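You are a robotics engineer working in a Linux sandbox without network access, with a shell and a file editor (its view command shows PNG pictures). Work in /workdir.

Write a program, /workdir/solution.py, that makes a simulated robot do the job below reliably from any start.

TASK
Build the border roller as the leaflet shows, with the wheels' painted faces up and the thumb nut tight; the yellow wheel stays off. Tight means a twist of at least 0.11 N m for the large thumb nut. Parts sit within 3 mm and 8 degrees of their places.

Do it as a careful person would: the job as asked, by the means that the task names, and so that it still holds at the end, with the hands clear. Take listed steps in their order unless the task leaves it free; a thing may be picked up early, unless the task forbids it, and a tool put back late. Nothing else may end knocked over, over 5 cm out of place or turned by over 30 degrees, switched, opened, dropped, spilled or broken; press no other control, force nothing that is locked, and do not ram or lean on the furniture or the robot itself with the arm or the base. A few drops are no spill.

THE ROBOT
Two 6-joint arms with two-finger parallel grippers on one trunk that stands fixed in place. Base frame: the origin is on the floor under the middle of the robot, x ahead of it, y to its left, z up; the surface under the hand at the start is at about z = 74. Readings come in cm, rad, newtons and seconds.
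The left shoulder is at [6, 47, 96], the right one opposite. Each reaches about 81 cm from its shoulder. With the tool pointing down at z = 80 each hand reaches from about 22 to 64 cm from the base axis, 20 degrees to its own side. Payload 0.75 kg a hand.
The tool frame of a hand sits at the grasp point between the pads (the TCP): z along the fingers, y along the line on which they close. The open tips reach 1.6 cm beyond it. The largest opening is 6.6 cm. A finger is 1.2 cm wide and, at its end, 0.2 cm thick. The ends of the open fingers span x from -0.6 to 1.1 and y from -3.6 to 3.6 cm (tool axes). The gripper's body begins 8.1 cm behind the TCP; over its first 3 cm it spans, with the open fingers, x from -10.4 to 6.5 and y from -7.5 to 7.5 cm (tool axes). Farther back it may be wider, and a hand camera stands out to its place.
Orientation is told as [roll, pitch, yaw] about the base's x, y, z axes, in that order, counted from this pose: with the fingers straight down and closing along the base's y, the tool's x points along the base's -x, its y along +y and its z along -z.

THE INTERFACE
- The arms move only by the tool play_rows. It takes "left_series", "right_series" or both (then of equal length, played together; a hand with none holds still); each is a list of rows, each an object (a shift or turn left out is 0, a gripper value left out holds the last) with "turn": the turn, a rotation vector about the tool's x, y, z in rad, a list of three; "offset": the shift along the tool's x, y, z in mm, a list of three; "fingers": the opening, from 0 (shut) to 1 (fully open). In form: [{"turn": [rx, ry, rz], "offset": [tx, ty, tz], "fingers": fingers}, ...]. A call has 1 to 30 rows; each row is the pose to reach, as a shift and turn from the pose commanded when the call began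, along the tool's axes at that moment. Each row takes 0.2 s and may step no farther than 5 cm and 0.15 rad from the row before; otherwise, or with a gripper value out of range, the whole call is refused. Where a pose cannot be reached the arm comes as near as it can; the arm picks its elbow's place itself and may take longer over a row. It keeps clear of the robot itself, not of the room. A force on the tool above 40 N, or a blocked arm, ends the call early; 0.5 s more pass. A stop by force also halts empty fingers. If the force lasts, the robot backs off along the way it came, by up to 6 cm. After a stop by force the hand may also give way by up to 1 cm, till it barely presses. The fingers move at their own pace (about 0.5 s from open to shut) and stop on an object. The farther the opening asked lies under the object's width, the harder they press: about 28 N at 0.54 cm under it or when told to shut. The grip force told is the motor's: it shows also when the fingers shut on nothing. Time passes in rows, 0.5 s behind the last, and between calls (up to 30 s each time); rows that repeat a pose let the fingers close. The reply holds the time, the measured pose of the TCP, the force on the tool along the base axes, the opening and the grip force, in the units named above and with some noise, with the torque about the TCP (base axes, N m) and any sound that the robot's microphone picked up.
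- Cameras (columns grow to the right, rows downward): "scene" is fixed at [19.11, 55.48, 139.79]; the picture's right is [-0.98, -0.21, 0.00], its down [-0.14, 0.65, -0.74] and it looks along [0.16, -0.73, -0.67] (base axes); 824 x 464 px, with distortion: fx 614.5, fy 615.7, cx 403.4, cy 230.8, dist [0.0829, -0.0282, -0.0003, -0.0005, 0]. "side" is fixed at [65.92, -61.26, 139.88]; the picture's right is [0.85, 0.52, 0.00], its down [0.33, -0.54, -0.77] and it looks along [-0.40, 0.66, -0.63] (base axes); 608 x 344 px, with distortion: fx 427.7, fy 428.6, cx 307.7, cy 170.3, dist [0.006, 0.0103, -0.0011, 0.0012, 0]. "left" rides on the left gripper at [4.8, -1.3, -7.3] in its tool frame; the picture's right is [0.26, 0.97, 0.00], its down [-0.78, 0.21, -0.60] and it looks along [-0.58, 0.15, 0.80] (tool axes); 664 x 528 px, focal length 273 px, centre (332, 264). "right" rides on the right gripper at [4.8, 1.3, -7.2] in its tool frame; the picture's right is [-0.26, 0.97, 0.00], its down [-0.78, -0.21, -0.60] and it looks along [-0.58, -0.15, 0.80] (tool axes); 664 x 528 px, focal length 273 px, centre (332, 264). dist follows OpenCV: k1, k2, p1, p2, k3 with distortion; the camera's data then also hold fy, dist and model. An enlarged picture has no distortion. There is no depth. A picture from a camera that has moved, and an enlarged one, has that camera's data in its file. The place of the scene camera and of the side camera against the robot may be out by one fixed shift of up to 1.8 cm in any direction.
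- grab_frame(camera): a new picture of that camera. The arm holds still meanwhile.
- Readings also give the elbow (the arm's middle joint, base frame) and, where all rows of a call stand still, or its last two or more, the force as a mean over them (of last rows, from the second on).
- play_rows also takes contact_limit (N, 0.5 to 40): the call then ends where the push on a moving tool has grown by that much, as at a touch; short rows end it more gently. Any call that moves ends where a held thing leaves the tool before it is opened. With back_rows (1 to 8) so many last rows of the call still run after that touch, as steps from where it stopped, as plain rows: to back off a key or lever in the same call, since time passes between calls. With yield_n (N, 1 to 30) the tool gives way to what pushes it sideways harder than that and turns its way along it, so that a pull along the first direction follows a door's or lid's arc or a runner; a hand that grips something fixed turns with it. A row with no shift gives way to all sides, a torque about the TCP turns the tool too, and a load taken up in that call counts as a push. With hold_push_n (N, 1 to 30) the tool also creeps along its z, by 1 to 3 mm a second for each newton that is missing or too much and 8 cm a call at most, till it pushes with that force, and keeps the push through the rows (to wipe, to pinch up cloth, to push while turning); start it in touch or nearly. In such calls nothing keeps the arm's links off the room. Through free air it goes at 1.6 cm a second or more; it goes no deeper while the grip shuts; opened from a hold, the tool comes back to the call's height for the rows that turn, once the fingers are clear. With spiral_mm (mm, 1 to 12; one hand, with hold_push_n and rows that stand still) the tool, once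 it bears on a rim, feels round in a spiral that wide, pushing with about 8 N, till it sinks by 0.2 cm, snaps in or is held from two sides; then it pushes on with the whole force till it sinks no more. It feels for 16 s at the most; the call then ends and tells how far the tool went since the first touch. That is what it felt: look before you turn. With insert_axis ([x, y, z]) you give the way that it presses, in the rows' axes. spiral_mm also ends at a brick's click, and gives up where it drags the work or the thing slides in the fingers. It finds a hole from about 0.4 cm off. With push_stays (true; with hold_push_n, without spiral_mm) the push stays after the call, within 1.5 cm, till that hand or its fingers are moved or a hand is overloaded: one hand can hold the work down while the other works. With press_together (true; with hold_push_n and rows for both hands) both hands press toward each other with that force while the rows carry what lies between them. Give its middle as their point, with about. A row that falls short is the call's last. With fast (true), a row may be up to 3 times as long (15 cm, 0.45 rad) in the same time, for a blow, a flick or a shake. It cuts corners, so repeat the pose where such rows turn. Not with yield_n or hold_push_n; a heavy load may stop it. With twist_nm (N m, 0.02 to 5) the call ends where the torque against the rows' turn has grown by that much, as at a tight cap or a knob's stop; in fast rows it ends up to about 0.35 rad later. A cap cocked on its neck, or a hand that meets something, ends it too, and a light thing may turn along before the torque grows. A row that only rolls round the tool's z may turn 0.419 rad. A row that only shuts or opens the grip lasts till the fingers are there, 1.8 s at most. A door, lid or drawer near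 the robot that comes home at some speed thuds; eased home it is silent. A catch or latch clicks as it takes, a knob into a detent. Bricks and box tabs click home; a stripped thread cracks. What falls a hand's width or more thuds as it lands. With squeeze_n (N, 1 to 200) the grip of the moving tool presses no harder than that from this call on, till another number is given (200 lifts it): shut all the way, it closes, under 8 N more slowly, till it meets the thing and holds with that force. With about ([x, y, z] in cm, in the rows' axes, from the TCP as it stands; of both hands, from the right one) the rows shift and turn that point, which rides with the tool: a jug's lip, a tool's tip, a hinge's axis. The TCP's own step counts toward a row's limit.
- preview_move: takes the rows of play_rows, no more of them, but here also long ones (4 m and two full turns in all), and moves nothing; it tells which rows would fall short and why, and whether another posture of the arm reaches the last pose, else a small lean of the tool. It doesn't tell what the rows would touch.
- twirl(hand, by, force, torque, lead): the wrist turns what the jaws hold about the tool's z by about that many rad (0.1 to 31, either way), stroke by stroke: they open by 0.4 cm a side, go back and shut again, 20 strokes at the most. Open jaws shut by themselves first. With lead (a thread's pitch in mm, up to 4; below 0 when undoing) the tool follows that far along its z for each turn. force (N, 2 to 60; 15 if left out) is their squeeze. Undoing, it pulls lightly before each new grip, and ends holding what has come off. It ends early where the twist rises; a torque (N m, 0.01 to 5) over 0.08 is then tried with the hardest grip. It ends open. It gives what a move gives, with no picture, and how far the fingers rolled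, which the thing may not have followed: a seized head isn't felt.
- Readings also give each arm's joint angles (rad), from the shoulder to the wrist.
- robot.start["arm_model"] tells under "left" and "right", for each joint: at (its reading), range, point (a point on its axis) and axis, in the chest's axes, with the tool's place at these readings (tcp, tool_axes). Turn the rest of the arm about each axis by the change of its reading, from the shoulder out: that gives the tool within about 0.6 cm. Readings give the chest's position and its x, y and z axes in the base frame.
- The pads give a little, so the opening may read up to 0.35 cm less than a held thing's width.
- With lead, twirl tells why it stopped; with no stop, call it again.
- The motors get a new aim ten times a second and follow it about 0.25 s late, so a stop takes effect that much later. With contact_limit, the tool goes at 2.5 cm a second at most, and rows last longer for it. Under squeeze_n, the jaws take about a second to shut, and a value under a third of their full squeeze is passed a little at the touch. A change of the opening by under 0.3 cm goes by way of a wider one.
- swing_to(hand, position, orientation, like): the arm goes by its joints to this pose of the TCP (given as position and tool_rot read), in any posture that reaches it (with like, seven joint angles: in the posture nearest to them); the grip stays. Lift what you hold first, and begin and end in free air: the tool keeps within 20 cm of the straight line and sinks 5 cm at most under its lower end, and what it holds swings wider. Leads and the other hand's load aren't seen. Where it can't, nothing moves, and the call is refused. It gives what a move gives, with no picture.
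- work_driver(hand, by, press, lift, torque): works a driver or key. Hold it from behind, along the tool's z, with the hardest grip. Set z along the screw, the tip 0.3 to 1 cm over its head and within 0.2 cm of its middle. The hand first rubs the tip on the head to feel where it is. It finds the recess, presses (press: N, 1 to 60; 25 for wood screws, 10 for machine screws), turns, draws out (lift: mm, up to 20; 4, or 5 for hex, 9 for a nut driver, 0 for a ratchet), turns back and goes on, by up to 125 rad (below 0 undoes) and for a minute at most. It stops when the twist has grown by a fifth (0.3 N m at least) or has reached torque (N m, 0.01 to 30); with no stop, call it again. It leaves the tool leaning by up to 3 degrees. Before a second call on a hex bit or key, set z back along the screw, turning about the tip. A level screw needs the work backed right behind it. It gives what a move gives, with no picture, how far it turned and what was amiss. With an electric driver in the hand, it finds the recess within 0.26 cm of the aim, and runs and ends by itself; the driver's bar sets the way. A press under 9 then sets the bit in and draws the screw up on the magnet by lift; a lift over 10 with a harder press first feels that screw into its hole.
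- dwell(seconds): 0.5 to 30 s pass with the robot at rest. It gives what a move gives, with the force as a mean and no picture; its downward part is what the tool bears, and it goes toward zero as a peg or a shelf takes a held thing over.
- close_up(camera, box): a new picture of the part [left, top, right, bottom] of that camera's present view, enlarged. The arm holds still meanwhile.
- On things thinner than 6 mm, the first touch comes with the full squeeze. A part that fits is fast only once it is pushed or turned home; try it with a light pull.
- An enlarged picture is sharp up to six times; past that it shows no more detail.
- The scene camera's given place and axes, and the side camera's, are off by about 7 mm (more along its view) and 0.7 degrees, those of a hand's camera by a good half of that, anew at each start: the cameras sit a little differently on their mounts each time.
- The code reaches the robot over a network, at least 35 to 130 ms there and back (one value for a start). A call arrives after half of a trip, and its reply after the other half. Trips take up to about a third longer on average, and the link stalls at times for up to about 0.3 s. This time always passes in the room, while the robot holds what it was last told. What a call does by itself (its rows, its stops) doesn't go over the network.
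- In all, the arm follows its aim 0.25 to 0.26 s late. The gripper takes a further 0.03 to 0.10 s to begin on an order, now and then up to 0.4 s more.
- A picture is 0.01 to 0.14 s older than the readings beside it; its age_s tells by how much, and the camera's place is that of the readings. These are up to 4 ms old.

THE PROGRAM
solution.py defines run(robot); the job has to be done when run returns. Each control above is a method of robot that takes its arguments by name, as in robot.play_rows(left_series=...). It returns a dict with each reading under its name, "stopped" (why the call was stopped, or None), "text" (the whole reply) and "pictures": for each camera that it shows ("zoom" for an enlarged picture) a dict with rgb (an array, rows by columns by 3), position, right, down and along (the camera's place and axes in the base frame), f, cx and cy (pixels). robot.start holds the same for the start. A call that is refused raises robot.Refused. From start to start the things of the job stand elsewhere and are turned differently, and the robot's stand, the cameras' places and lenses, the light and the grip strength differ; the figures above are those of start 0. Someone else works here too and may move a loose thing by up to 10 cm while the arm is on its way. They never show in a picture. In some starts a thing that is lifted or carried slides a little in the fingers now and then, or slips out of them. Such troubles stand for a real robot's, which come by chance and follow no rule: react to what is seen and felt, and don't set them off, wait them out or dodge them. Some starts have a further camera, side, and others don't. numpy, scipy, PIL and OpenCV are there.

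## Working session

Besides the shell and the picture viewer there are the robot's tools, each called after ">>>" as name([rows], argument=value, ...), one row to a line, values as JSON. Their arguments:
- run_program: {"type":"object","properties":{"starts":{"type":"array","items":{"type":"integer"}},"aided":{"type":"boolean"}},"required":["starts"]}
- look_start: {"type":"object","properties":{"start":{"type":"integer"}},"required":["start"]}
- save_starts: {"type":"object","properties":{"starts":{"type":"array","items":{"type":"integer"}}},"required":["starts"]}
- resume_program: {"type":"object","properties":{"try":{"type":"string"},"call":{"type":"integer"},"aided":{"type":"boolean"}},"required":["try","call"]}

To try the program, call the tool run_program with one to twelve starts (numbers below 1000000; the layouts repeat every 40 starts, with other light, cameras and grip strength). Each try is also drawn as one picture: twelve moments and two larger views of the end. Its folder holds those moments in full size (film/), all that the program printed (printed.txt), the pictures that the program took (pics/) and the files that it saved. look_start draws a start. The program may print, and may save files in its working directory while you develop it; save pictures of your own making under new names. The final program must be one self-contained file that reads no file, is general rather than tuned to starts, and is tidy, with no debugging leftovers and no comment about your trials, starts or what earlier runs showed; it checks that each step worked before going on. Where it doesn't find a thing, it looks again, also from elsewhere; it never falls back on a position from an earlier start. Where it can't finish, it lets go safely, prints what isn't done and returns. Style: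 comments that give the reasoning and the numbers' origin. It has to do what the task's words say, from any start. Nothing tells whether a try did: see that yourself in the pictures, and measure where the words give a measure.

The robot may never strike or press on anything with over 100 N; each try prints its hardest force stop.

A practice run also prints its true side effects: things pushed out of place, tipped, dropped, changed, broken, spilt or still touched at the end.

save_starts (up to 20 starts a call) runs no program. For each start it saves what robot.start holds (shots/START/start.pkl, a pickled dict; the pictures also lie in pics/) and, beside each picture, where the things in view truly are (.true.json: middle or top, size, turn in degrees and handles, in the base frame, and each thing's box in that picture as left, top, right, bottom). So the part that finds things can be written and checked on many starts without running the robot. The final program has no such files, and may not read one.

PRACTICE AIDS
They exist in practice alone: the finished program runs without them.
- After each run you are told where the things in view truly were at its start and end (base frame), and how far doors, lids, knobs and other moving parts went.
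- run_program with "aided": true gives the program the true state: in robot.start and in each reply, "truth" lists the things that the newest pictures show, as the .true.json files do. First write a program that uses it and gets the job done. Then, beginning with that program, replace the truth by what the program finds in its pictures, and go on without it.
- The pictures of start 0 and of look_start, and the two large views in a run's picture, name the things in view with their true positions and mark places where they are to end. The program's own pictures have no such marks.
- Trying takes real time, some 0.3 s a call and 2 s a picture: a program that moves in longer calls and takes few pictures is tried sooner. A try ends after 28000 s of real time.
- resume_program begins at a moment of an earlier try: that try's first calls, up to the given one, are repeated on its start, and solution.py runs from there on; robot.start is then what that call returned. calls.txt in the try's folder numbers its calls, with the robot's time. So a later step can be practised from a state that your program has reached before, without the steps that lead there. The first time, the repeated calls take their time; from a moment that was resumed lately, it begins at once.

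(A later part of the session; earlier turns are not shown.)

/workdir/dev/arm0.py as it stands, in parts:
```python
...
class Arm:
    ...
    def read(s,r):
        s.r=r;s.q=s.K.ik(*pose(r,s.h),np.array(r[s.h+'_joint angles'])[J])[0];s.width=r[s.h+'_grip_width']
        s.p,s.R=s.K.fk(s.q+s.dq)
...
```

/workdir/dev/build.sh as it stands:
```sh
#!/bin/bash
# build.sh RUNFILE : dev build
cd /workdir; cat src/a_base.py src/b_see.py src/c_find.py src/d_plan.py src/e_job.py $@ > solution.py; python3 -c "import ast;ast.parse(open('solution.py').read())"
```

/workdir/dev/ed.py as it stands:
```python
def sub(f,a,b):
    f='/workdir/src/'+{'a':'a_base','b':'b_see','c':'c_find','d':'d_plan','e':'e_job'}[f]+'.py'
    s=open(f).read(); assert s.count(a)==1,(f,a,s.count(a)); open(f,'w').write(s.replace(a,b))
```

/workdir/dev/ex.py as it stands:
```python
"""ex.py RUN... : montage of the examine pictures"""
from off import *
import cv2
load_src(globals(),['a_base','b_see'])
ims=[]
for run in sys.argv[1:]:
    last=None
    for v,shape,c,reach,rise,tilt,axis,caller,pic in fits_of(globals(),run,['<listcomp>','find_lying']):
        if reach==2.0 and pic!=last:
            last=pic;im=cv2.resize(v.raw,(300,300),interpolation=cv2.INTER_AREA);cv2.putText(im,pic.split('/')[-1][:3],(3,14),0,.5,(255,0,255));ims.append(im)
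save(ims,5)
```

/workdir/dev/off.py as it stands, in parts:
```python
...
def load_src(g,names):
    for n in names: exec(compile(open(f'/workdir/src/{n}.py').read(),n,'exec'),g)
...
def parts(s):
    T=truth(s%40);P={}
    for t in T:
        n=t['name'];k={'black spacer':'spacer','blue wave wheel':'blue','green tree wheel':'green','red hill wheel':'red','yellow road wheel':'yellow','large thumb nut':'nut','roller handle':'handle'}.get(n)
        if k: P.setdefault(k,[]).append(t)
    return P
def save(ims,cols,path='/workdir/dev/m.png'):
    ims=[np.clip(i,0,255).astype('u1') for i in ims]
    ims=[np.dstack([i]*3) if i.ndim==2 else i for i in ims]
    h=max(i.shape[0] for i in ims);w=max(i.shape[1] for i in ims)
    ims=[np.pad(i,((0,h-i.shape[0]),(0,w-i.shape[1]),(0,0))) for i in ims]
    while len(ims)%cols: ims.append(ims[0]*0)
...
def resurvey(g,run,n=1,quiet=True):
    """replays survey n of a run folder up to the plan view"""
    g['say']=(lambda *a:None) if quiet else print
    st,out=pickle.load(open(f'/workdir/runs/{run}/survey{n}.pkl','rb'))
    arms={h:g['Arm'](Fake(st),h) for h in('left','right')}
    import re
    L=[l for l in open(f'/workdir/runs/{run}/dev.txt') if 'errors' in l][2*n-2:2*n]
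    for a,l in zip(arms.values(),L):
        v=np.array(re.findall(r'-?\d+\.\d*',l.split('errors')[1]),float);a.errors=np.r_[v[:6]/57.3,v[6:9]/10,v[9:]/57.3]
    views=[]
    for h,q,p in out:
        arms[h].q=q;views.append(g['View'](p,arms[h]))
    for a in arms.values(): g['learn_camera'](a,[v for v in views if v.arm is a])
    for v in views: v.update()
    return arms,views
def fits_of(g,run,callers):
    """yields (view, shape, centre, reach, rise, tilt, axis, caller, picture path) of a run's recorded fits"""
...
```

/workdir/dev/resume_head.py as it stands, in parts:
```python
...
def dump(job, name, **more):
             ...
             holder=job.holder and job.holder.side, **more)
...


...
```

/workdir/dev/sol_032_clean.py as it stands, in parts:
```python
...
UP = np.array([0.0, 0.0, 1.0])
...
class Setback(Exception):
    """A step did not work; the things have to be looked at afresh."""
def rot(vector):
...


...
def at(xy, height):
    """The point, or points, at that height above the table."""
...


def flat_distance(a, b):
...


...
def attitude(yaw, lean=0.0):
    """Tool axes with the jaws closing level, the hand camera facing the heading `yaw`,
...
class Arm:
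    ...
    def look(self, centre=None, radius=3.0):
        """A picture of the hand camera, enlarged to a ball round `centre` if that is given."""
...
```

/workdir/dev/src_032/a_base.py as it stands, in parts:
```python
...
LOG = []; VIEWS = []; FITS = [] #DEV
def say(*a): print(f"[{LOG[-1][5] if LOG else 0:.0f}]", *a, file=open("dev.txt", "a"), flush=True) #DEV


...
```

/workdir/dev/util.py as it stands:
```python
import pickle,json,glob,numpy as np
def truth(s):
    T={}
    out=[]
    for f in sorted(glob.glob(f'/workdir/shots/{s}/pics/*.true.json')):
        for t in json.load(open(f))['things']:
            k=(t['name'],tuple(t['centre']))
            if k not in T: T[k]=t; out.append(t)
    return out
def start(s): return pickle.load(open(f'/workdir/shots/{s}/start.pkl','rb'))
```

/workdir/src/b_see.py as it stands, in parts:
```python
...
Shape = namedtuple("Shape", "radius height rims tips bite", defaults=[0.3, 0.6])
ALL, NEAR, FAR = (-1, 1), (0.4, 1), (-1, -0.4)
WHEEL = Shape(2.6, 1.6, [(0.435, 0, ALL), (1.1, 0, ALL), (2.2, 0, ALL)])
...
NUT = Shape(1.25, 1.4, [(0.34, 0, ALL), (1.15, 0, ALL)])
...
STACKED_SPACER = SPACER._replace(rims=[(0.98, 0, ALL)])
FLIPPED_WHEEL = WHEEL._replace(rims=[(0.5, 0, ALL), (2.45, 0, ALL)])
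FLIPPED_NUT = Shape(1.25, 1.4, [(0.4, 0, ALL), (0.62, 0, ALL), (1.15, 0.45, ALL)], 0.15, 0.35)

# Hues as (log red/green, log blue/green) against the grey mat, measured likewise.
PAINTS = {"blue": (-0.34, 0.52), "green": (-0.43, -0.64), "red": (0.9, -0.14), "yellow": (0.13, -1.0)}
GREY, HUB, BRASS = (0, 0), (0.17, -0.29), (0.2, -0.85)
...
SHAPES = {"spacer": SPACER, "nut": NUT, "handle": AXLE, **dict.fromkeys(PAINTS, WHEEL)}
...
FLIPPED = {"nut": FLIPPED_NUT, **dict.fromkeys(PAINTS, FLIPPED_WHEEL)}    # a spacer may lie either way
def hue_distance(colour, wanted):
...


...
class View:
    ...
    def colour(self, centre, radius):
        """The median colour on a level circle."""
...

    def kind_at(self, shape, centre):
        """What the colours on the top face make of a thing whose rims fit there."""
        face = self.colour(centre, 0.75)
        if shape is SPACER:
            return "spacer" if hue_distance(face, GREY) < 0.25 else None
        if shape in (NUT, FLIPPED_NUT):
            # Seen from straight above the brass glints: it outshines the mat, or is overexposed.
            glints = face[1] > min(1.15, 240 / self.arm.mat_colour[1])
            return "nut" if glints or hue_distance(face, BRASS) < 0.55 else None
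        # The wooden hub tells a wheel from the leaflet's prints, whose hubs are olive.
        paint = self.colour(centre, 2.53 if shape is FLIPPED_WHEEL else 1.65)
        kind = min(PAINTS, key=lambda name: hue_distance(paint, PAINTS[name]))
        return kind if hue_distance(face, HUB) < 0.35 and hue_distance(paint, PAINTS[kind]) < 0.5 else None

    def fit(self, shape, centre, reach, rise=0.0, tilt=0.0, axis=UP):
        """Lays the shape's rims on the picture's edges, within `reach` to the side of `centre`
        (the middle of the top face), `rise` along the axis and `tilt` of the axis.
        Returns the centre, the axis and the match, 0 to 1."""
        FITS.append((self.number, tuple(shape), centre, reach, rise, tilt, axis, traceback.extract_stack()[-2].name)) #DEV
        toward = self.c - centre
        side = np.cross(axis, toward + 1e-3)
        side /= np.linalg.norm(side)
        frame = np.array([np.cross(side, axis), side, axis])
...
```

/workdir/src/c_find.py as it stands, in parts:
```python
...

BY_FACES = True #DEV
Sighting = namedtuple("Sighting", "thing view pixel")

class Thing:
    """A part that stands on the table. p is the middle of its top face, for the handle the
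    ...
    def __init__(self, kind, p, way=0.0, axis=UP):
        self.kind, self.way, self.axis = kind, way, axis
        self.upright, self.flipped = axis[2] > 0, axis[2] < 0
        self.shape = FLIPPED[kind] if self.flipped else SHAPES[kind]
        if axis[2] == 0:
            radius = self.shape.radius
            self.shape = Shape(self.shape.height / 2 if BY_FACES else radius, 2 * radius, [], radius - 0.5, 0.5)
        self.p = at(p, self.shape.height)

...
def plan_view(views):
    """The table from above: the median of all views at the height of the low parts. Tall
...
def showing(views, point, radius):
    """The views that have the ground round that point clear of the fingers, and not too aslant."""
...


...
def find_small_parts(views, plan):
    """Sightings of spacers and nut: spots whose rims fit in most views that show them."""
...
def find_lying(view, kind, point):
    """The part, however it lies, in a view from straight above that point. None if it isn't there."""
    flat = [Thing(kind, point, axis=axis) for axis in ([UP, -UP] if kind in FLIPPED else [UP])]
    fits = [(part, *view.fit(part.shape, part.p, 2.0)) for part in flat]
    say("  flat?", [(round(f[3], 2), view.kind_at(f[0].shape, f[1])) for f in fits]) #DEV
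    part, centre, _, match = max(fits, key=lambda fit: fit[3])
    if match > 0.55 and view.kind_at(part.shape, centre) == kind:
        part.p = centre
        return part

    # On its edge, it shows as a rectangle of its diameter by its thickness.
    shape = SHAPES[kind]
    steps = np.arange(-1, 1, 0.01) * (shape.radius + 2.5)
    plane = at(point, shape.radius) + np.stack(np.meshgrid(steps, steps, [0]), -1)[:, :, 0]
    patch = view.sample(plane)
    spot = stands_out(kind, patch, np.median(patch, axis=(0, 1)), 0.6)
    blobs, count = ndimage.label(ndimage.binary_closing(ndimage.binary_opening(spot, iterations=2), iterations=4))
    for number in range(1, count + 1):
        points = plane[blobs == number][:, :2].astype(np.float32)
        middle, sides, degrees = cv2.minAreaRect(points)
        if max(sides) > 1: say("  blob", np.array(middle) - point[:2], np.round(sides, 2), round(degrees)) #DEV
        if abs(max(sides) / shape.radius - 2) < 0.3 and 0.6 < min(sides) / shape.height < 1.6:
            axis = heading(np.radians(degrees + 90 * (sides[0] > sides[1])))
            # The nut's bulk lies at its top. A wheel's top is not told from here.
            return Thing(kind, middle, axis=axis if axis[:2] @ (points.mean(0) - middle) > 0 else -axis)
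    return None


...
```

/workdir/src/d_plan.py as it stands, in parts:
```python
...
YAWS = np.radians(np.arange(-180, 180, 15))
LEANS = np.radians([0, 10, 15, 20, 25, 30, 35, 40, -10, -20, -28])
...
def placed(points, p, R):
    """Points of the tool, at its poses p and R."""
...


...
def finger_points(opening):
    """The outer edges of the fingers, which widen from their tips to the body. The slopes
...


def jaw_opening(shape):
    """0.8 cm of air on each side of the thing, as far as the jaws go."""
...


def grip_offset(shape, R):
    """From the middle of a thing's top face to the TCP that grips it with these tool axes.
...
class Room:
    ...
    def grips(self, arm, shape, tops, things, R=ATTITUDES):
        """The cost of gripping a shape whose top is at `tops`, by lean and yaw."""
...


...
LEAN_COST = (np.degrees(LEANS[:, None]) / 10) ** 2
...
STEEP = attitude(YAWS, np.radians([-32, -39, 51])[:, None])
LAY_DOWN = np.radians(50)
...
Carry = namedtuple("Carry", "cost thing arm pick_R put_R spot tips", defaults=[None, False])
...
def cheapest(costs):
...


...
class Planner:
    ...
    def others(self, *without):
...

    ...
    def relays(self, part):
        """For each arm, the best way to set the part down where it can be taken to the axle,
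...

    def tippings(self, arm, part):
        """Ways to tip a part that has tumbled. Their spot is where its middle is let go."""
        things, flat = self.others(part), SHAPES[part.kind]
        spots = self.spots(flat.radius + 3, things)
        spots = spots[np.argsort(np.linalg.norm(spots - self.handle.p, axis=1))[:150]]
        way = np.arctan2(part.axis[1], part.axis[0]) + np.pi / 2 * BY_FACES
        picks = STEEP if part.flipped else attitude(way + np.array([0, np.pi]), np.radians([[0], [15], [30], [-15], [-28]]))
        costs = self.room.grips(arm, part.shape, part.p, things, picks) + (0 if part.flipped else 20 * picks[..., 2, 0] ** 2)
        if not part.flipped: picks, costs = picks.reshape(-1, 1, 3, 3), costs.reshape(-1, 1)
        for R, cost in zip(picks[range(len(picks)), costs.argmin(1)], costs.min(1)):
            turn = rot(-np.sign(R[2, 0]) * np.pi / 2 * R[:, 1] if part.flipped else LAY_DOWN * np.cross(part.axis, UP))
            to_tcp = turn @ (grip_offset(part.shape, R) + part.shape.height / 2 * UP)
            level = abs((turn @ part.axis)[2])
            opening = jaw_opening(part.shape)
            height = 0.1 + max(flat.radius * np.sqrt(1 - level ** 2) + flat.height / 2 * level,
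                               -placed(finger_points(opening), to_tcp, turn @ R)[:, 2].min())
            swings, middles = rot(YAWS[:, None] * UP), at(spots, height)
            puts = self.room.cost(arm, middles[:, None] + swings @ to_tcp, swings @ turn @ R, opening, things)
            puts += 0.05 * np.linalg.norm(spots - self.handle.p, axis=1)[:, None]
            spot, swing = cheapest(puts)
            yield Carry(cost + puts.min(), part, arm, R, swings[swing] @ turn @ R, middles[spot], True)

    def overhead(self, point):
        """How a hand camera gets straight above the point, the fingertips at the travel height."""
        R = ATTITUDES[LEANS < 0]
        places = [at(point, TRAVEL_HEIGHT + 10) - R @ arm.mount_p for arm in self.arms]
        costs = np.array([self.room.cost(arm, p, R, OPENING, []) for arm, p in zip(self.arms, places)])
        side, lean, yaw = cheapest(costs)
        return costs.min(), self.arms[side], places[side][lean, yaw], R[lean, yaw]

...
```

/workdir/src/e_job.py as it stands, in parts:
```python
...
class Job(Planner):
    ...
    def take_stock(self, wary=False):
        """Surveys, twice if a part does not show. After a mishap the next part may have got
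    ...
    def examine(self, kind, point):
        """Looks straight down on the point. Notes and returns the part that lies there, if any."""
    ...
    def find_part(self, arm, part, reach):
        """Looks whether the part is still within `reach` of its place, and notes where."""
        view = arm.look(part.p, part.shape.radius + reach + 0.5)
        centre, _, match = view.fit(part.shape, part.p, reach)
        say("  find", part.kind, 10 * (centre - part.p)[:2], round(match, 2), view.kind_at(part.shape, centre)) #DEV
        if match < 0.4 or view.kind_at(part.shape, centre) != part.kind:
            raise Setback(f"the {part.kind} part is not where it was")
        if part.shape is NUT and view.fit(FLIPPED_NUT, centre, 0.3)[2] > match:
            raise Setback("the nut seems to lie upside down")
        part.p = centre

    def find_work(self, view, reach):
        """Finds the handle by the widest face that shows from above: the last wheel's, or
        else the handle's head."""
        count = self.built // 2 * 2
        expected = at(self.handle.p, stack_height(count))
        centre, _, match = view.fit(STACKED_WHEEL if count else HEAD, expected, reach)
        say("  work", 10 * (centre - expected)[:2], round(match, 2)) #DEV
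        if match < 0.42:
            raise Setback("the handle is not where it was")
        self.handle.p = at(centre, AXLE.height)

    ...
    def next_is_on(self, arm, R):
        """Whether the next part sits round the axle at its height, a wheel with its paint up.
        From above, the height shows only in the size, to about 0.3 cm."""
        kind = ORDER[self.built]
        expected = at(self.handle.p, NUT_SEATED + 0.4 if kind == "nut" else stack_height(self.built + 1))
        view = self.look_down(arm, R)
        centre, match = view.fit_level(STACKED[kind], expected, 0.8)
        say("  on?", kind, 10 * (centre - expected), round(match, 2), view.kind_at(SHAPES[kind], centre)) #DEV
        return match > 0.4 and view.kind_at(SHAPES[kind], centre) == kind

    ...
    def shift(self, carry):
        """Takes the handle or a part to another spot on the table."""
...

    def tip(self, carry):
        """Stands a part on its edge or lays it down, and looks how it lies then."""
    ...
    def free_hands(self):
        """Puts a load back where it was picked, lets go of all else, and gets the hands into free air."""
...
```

View /workdir/dev/m.png

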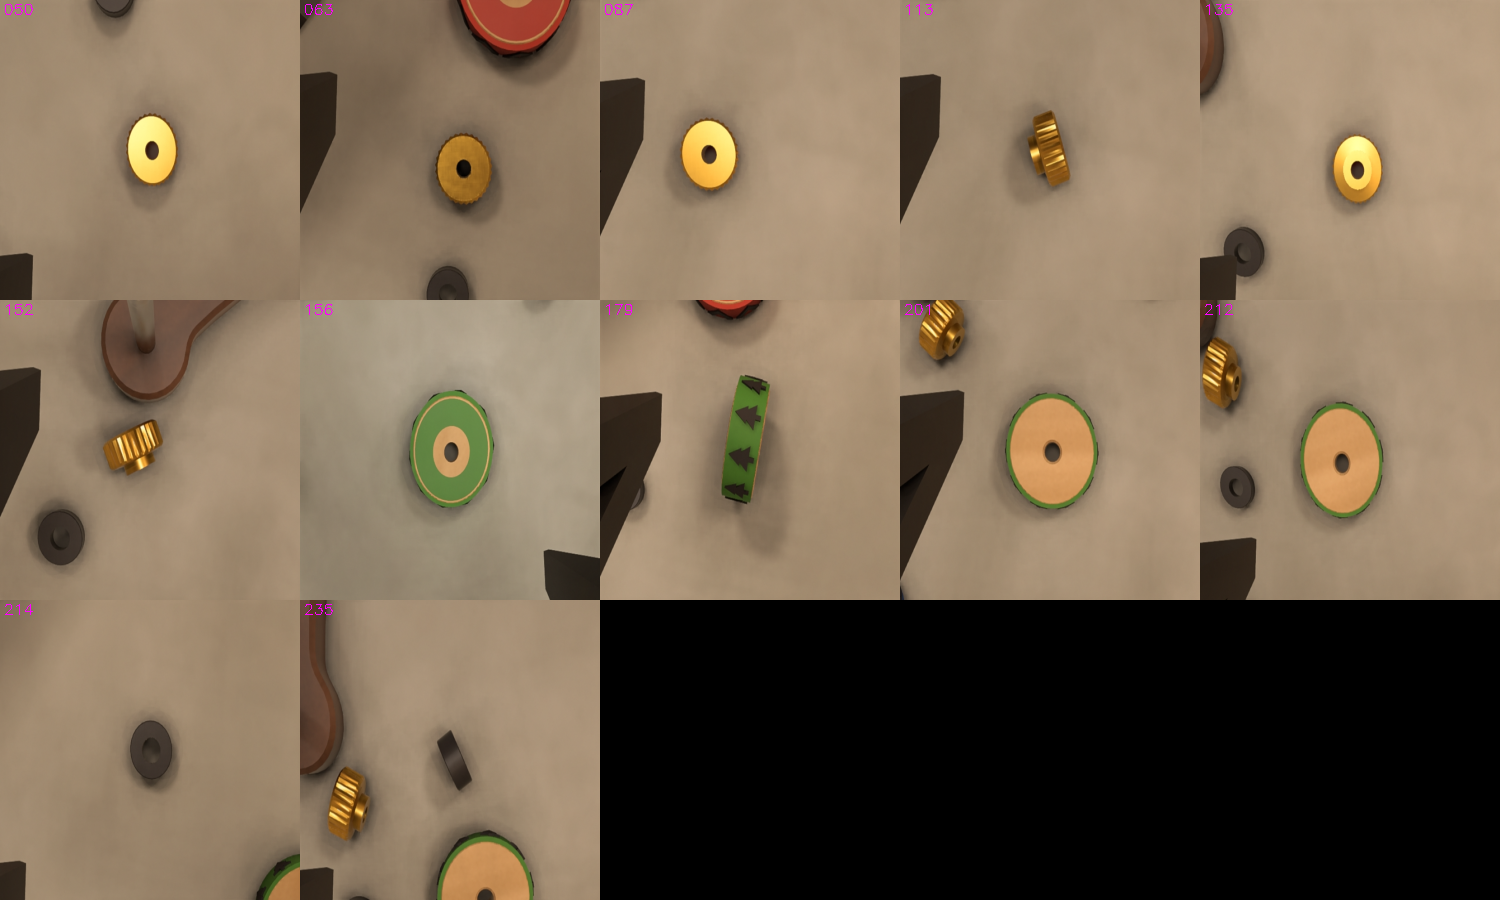

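```bash
cd /workdir/dev; cat > t29.py <<'EOF'
from off import *
load_src(globals(),['a_base','b_see'])
ims=[];last=None
for v,shape,c,reach,rise,tilt,axis,caller,pic in fits_of(globals(),'033_start19',['<listcomp>','find_lying','find_part']):
    n=int(pic.split('/')[-1][:3])
    if pic==last or not(135<=n<=142 or 201<=n<=212 or n in(87,)): continue
    last=pic
    big=shape.radius>2
    c,_,m=v.fit(WHEEL._replace(rims=[(.5,0,ALL),(2.45,0,ALL)]) if big else NUT._replace(rims=[(.34,0,ALL)]),c,min(reach,1.5) if n!=212 else 2)
    print(n,round(m,2))
    for depth in ((0,) if big else (0,.45)):
        rs=np.r_[.3:.7:.04,2.2:2.8:.04] if big else np.arange(.25,1.35,.04)
        print('  ',depth,*[f'{r:.2f}:{m:.2f}' for r in rs if (m:=v.fit(shape._replace(rims=[(r,depth,ALL)]),c,.02)[2])>.45])
    if big: print('    ',*[f'{r:.2f}:{hue_distance(v.colour(c,r),PAINTS["green"]):.2f}' for r in np.arange(2.35,2.7,.04)])
    ims.append(cv2.resize(v.raw,(380,380),interpolation=cv2.INTER_AREA))
save(ims,4)
EOF
python3 t29.py
```

```text
87 0.21
   0
   0.45
135 0.9
   0 0.25:0.60 0.29:0.87 0.33:0.92 0.37:0.58 0.69:0.62 1.13:0.69 1.17:0.78 1.21:0.71 1.25:0.60 1.29:0.50
   0.45 0.25:0.54 0.29:0.83 0.33:0.93 0.37:0.69 0.69:0.53 0.73:0.58 1.17:0.80 1.21:0.76 1.25:0.66 1.29:0.55
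138 0.91
   0 0.29:0.71 0.33:0.93 0.69:0.80 0.73:0.74 1.13:0.72 1.17:0.83 1.21:0.70 1.25:0.57 1.29:0.46 1.33:0.48
   0.45 0.29:0.79 0.33:0.91 0.37:0.56 0.69:0.62 0.73:0.81 0.77:0.54 1.17:0.87 1.21:0.76 1.25:0.64 1.29:0.51 1.33:0.55
140 0.92
   0 0.29:0.59 0.33:0.94 0.69:0.87 0.73:0.70 1.13:0.67 1.17:0.71 1.21:0.56 1.25:0.47 1.33:0.49
   0.45 0.25:0.54 0.29:0.66 0.33:0.68 0.37:0.48 0.69:0.50 0.73:0.71 0.77:0.63 1.17:0.87 1.21:0.70 1.25:0.58 1.29:0.48 1.33:0.51
201 0.78
   0 0.38:0.60 0.42:0.69 0.46:0.75 0.50:0.70 0.54:0.46 2.20:0.54 2.24:0.76 2.28:0.85 2.32:0.82 2.36:0.78 2.40:0.78 2.44:0.77 2.48:0.73 2.52:0.74 2.56:0.70 2.60:0.65 2.64:0.58 2.68:0.52 2.72:0.50 2.76:0.46
     2.35:0.04 2.39:0.07 2.43:0.08 2.47:0.02 2.51:0.13 2.55:0.71 2.59:0.77 2.63:0.77 2.67:0.78
204 0.8
   0 0.38:0.45 0.42:0.63 0.46:0.66 0.50:0.65 0.54:0.47 2.20:0.60 2.24:0.82 2.28:0.88 2.32:0.84 2.36:0.79 2.40:0.76 2.44:0.74 2.48:0.70 2.52:0.75 2.56:0.70 2.60:0.65 2.64:0.59 2.68:0.54 2.72:0.51 2.76:0.50
     2.35:0.05 2.39:0.07 2.43:0.08 2.47:0.05 2.51:0.22 2.55:0.75 2.59:0.77 2.63:0.77 2.67:0.76
206 0.82
   0 0.38:0.48 0.42:0.83 0.46:0.46 0.50:0.45 0.54:0.75 2.20:0.71 2.24:0.87 2.28:0.90 2.32:0.87 2.36:0.71 2.40:0.67 2.44:0.79 2.48:0.81 2.52:0.82 2.56:0.77 2.60:0.64 2.64:0.53 2.68:0.47 2.72:0.45
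     2.35:0.08 2.39:0.08 2.43:0.05 2.47:0.15 2.51:0.74 2.55:0.78 2.59:0.76 2.63:0.77 2.67:0.77
212 0.77
   0 0.34:0.52 0.38:0.79 0.42:0.86 0.46:0.76 0.50:0.72 0.54:0.65 2.20:0.57 2.24:0.82 2.28:0.88 2.32:0.85 2.36:0.70 2.40:0.74 2.44:0.69 2.48:0.75 2.52:0.75 2.56:0.70 2.60:0.61 2.64:0.50 2.68:0.47 2.72:0.46
     2.35:0.08 2.39:0.09 2.43:0.07 2.47:0.02 2.51:0.34 2.55:0.74 2.59:0.77 2.63:0.76 2.67:0.77
```

View /workdir/dev/m.png

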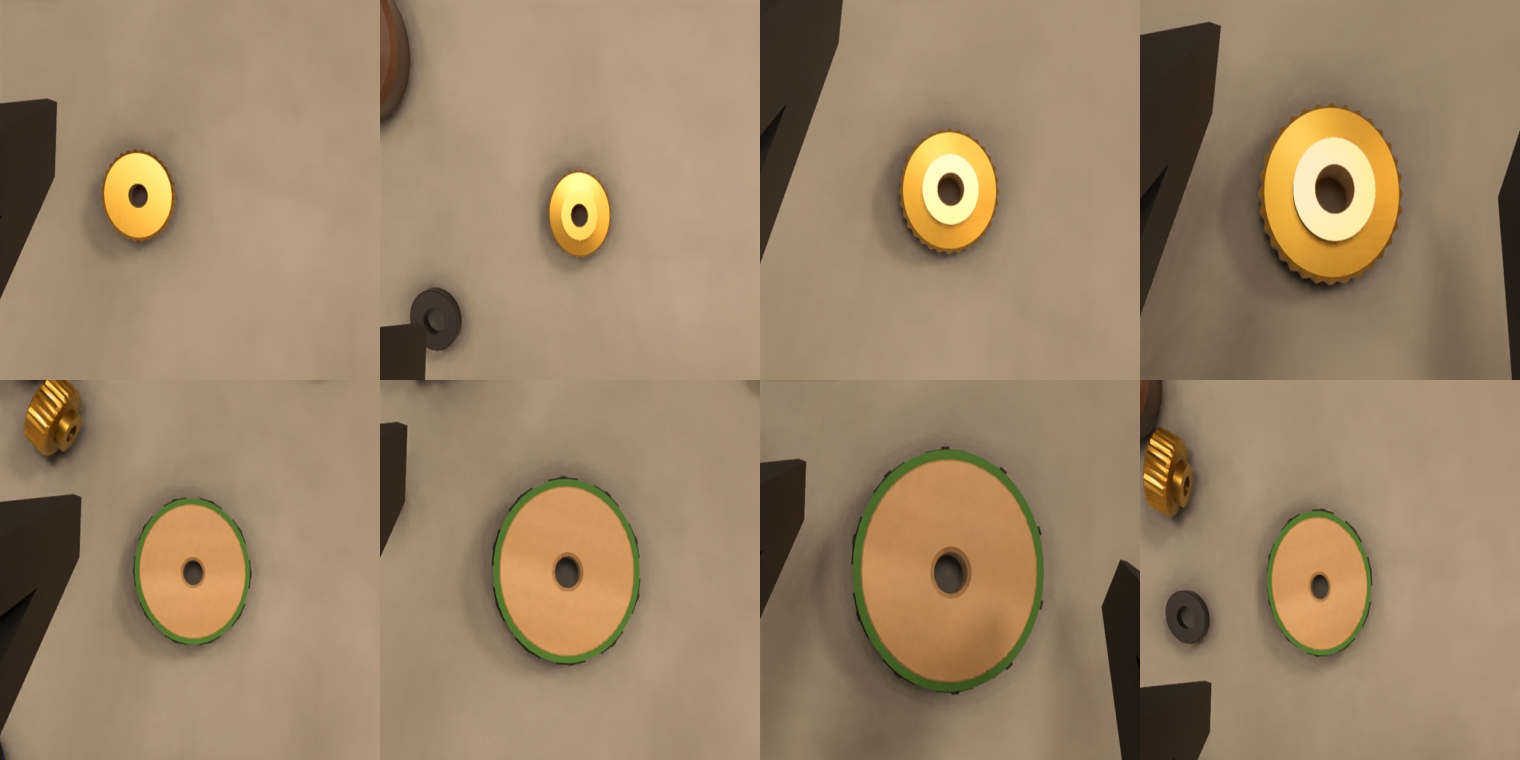

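```bash
cd /workdir/dev; python3 - <<'EOF'
from ed import sub
sub('b','''FLIPPED_WHEEL = WHEEL._replace(rims=[(0.5, 0, ALL), (2.45, 0, ALL)])
FLIPPED_NUT = Shape(1.25, 1.4, [(0.4, 0, ALL), (0.62, 0, ALL), (1.15, 0.45, ALL)], 0.15, 0.35)
''','''FLIPPED_WHEEL = WHEEL._replace(rims=[(0.43, 0.1, ALL), (2.29, 0, ALL)])
FLIPPED_NUT = Shape(1.25, 1.4, [(0.33, 0, ALL), (1.17, 0.45, ALL)], 0.15, 0.35)
COLLAR = NUT._replace(rims=[(0.7, 0, ALL)])                    # on the nut's underside
''')
sub('b','''            return "nut" if glints or hue_distance(face, BRASS) < 0.55 else None
''','''            collar = self.fit(COLLAR, centre, 0.05)[2] > 0.4
            self.collar = round(self.fit(COLLAR, centre, 0.05)[2], 2) #DEV
            return "nut" if (glints or hue_distance(face, BRASS) < 0.55) and collar == (shape is FLIPPED_NUT) else None
''')
sub('b','''2.53 if shape is FLIPPED_WHEEL else 1.65)''','''2.39 if shape is FLIPPED_WHEEL else 1.65)''')
sub('c','''self.shape.height / 2 if BY_FACES else radius, 2 * radius, [], radius - 0.5, 0.5)''','''self.shape.height / 2, 2 * radius, [], radius - 0.5, 0.5)''')
sub('c','''BY_FACES = True #DEV
''','')
sub('c','''    flat = [Thing(kind, point, axis=axis) for axis in ([UP, -UP] if kind in FLIPPED else [UP])]
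    fits = [(part, *view.fit(part.shape, part.p, 2.0)) for part in flat]
    say("  flat?", [(round(f[3], 2), view.kind_at(f[0].shape, f[1])) for f in fits]) #DEV
    part, centre, _, match = max(fits, key=lambda fit: fit[3])
    if match > 0.55 and view.kind_at(part.shape, centre) == kind:
        part.p = centre
        return part
''','''    for axis in (UP, -UP) if kind in FLIPPED else (UP,):
        part = Thing(kind, point, axis=axis)
        part.p, _, match = view.fit(part.shape, part.p, 2.0)
        say("  flat?", round(match, 2), view.kind_at(part.shape, part.p), getattr(view, "collar", "")) #DEV
        if match > 0.45 and view.kind_at(part.shape, part.p) == kind:
            return part
''')
sub('e','''        if part.shape is NUT and view.fit(FLIPPED_NUT, centre, 0.3)[2] > match:
            raise Setback("the nut seems to lie upside down")
''','')
sub('e','''round(match, 2), view.kind_at(part.shape, centre)) #DEV''','''round(match, 2), view.kind_at(part.shape, centre), getattr(view, "collar", "")) #DEV''')
sub('e','''view.kind_at(SHAPES[kind], centre)) #DEV''','''view.kind_at(SHAPES[kind], centre), getattr(view, "collar", "")) #DEV''')
s=open('../src/d_plan.py').read()
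a=s.index('    def tippings(');b=s.index('    def overhead(')
sub('d',s[a:b],'''    def tip_grips(self, arm, part):
        """Ways to grip a part that has tumbled: the cost, and the tool axes before and after tipping it."""
        things = self.others(part)
        if part.flipped:
            for picks, costs in zip(STEEP, self.room.grips(arm, part.shape, part.p, things, STEEP)):
                R = picks[costs.argmin()]
                yield costs.min(), R, rot(-np.sign(R[2, 0]) * np.pi / 2 * R[:, 1]) @ R
        else:
            for yaw in np.arctan2(part.axis[1], part.axis[0]) + np.array([-0.5, 0.5]) * np.pi:
                picks = attitude(yaw, LEANS)
                costs = self.room.grips(arm, part.shape, part.p, things, picks) + LEAN_COST[:, 0]
                yield costs.min(), picks[costs.argmin()], rot(LAY_DOWN * np.cross(part.axis, UP)) @ attitude(yaw)

    def tippings(self, arm, part):
        """The same with the best place to let go. The spot is where the part's middle is then."""
        things, flat, opening = self.others(part), SHAPES[part.kind], jaw_opening(part.shape)
        spots, swings = self.spots(flat.radius + 3, things), rot(YAWS[:, None] * UP)
        spots = spots[np.argsort(np.linalg.norm(spots - self.handle.p, axis=1))[:150]]
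        for cost, R, tipped in self.tip_grips(arm, part):
            to_tcp = tipped @ R.T @ (grip_offset(part.shape, R) + part.shape.height / 2 * UP)
            level = abs(tipped[2] @ R.T @ part.axis)
            depth = max(flat.radius * np.sqrt(1 - level ** 2) + flat.height / 2 * level,
                        -placed(finger_points(opening), to_tcp, tipped)[:, 2].min())
            middles = at(spots, depth + 0.1)
            puts = self.room.cost(arm, middles[:, None] + swings @ to_tcp, swings @ tipped, opening, things)
            spot, swing = cheapest(puts + 0.05 * np.linalg.norm(spots - self.handle.p, axis=1)[:, None])
            yield Carry(cost + puts[spot, swing], part, arm, R, swings[swing] @ tipped, middles[spot], True)

''')
EOF
cat > t30.py <<'EOF'
from off import *
import re,ast
load_src(globals(),['a_base','b_see','c_find','d_plan'])
for f in sorted(glob.glob('/workdir/runs/0[23][0457]*/survey1.pkl'))[-40:]:
    run=f.split('/')[-2]
    l=[l for l in open(f'/workdir/runs/{run}/dev.txt') if ' survey ' in l][0]
    S=dict(ast.literal_eval(l[l.index('[('):l.index(')]')+2]))
    if 'nut' not in S: continue
    arms,views=resurvey(globals(),run)
    p=at(S['nut'],1.4);o=[]
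    for v in showing(views,p,1.5):
        c,_,m=v.fit(NUT,p,.8)
        if m>.55: v.kind_at(NUT,c);o.append(v.collar)
    plan=plan_view(views);new=find_small_parts(views,plan)
    print(run,sorted(o)[-4:],len(o),Counter(t.kind for t in {s.thing for s in new}))
EOF
time python3 t30.py
```

```text
024_start14 [0.27, 0.37, 0.43, 0.53] 12 Counter({'spacer': 3, 'nut': 1})
024_start15 [0.08, 0.21, 0.23, 0.44] 9 Counter({'spacer': 3, 'nut': 1})
024_start16 [0.05, 0.09, 0.16, 0.33] 6 Counter({'spacer': 3, 'nut': 1})
024_start17 [0.19, 0.23, 0.3, 0.44] 7 Counter({'spacer': 3, 'nut': 1})
024_start30 [0.11, 0.2, 0.31, 0.31] 6 Counter({'spacer': 3, 'nut': 1})
024_start6 [0.08, 0.15, 0.21, 0.49] 9 Counter({'spacer': 3, 'nut': 1})
024_start7 [0.03, 0.1, 0.2, 0.22] 5 Counter({'spacer': 3, 'nut': 1})
024_start8 [0.28, 0.29, 0.29, 0.46] 13 Counter({'spacer': 3, 'nut': 1})
025_start18 [0.13, 0.23, 0.25, 0.39] 9 Counter({'spacer': 3, 'nut': 1})
025_start19 [0.31, 0.33, 0.46, 0.59] 12 Counter({'spacer': 3, 'nut': 1})
025_start20 [0.32, 0.35, 0.37, 0.52] 6 Counter({'spacer': 3, 'nut': 1})
025_start22 [0.03, 0.1, 0.1, 0.23] 5 Counter({'spacer': 3, 'nut': 1})
025_start23 [0.02, 0.07, 0.12, 0.52] 5 Counter({'spacer': 3, 'nut': 1})
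025_start24 [0.21, 0.38, 0.39, 0.4] 11 Counter({'spacer': 3, 'nut': 1})
025_start26 [0.16, 0.19, 0.27, 0.43] 7 Counter({'spacer': 3, 'nut': 1})
025_start28 [0.29, 0.29, 0.41, 0.43] 11 Counter({'spacer': 3, 'nut': 1})
025_start29 [0.3, 0.38, 0.47, 0.63] 11 Counter({'spacer': 3, 'nut': 1})
025_start32 [0.1, 0.13, 0.17, 0.26] 7 Counter({'spacer': 3, 'nut': 1})
025_start34 [0.28, 0.33, 0.34, 0.36] 9 Counter({'spacer': 3, 'nut': 1})
025_start39 [0.08, 0.18, 0.19, 0.26] 8 Counter({'spacer': 3, 'nut': 1})
027_start40 [0.12, 0.12, 0.14, 0.21] 6 Counter({'spacer': 3, 'nut': 1})
027_start45 [0.12, 0.18, 0.28, 0.28] 6 Counter({'spacer': 3, 'nut': 1})
027_start51 [0.07, 0.13, 0.17, 0.44] 5 Counter({'spacer': 3, 'nut': 1})
027_start61 [0.33, 0.35, 0.4, 0.49] 10 Counter({'spacer': 3, 'nut': 1})
027_start65 [0.37, 0.46, 0.49, 0.52] 12 Counter({'spacer': 3, 'nut': 1})
027_start67 [0.05, 0.11, 0.16, 0.44] 6 Counter({'spacer': 3, 'nut': 1})
027_start73 [0.4, 0.41, 0.43, 0.57] 13 Counter({'spacer': 3, 'nut': 1})
027_start75 [0.01, 0.09, 0.27, 0.32] 4 Counter({'spacer': 3, 'nut': 1})
027_start76 [0.02, 0.23] 2 Counter({'spacer': 3, 'nut': 1})
027_start77 [0.22, 0.34, 0.36, 0.39] 9 Counter({'spacer': 3, 'nut': 1})
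027_start78 [0.13, 0.25, 0.25, 0.28] 6 Counter({'spacer': 3, 'nut': 1})
027_start89 [0.16, 0.19, 0.27, 0.52] 8 Counter({'spacer': 3, 'nut': 1})
030_start115 [0.04, 0.08, 0.23, 0.28] 4 Counter({'spacer': 3, 'nut': 1})
030_start44 [0.23, 0.3, 0.43, 0.44] 10 Counter({'spacer': 3, 'nut': 1})
030_start54 [0.23, 0.36, 0.38, 0.38] 11 Counter({'spacer': 3, 'nut': 1})
030_start71 [0.33, 0.37, 0.56, 0.56] 11 Counter({'spacer': 3, 'nut': 1})
030_start73 [0.39, 0.4, 0.47, 0.56] 13 Counter({'spacer': 3, 'nut': 1})
030_start76 [0.1, 0.15] 2 Counter({'spacer': 3, 'nut': 1})
030_start77 [0.21, 0.33, 0.36, 0.36] 9 Counter({'spacer': 3, 'nut': 1})
030_start78 [0.1, 0.17, 0.26, 0.3] 5 Counter({'spacer': 3, 'nut': 1})
real	2m42.024s
user	2m36.268s
sys	0m3.487s
```

```bash
cd /workdir/dev; python3 - <<'EOF'
from ed import sub
sub('b','''            collar = self.fit(COLLAR, centre, 0.05)[2] > 0.4
            self.collar = round(self.fit(COLLAR, centre, 0.05)[2], 2) #DEV
            return "nut" if (glints or hue_distance(face, BRASS) < 0.55) and collar == (shape is FLIPPED_NUT) else None
''','''            return "nut" if glints or hue_distance(face, BRASS) < 0.55 else None
''')
sub('b','''    def fit(self, shape, centre, reach''','''    def locate(self, part, reach):
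        """In an enlarged picture: the middle of the part's top face, or None if no part of
        its kind lies that way up within `reach` of its place."""
        centre, _, match = self.fit(part.shape, part.p, reach)
        flipped = self.fit(COLLAR, centre, 0.05)[2] > 0.4 if part.kind == "nut" else part.flipped
        say("  find", part.kind, 10 * (centre - part.p)[:2], round(match, 2), self.kind_at(part.shape, centre), part.kind == "nut" and f"collar {self.fit(COLLAR, centre, 0.05)[2]:.2f}") #DEV
        good = match > 0.4 and self.kind_at(part.shape, centre) == part.kind and flipped == part.flipped
        return centre if good else None

    def fit(self, shape, centre, reach''')
sub('c','''        part.p, _, match = view.fit(part.shape, part.p, 2.0)
        say("  flat?", round(match, 2), view.kind_at(part.shape, part.p), getattr(view, "collar", "")) #DEV
        if match > 0.45 and view.kind_at(part.shape, part.p) == kind:
            return part
''','''        part.p = view.locate(part, 2.0)
        if part.p is not None:
            return part
''')
s=open('../src/e_job.py').read()
a=s.index('        view = arm.look(part.p, part.shape.radius + reach');b=s.index('    def find_work(')
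sub('e',s[a:b],'''        centre = arm.look(part.p, part.shape.radius + reach + 0.5).locate(part, reach)
        if centre is None:
            raise Setback(f"the {part.kind} part is not where or as it was")
        part.p = centre

''')
sub('e',''', getattr(view, "collar", "")) #DEV''',''') #DEV''')
EOF
sed -i "s/\['<listcomp>','find_lying'\]/['locate']/" ex.py
cat > exp8.py <<'EOF'

def run(robot):
    """tips parts the wrong way and back"""
    job = Job(robot)
    job.free_hands()
    job.take_stock()
    names = {"spacer": "black spacer", "nut": "large thumb nut", "blue": "blue wave wheel", "green": "green tree wheel", "red": "red hill wheel"}
    def truth(kind, p):
        T = robot.grab_frame(camera="scene")["truth"]; VIEWS.append(None)
        T = T["things"] if isinstance(T, dict) else T
        T = [t for t in T if t["name"] == names[kind]]
        t = min(T, key=lambda t: flat_distance(t["centre"], p)) if T else None
        return t and (t["centre"], t["yaw"], t["tilt"])
    try:
      for kind in ("nut", list(PAINTS)[int(job.handle.p[0] * 10) % 3], "spacer"):
        part = min((p for p in job.parts if p.kind == kind), key=lambda p: flat_distance(p.p, (35, 0)))
        job.parts.remove(part); part = job.examine(kind, part.p)
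        for n in range(6 if kind == "nut" else 4):
            if part is None: break
            was = "upright" if part.upright else "flipped" if part.flipped else "edge"
            if part.upright:
                class Lie(Thing):
                    @property
                    def flipped(self):
                        return traceback.extract_stack()[-2].name != "locate"
                part.axis, part.upright = -UP, False; del part.flipped; part.__class__ = Lie
            options = [o for arm in job.arms for o in job.tippings(arm, part)]
            carry = min(options, key=lambda o: o.cost)
            try:
                if carry.cost > 60 and part.flipped:
                    job.shift(min(job.relays(part), key=lambda o: o.cost))
                    carry = min([o for arm in job.arms for o in job.tippings(arm, part)], key=lambda o: o.cost)
                if carry.cost > 500: print(kind, "impossible"); break
                job.tip(carry); part = job.parts[-1]
                print(kind, n, was, "cost", round(carry.cost), "moved", round(flat_distance(part.p, carry.spot), 1), part.p[:2], part.axis, truth(kind, part.p), flush=True)
            except Setback as s:
                job.free_hands(); t = truth(kind, part.p if part in job.parts else carry.spot); print(kind, n, was, str(s)[:90], carry.spot, t, flush=True)
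                if part in job.parts: job.parts.remove(part)
                part = t and job.examine(kind, np.array(t[0]))
    finally:
        pickle.dump((LOG, VIEWS, FITS), open("log.pkl", "wb"))
EOF
./build.sh dev/exp8.py
```

```text
(no output)
```

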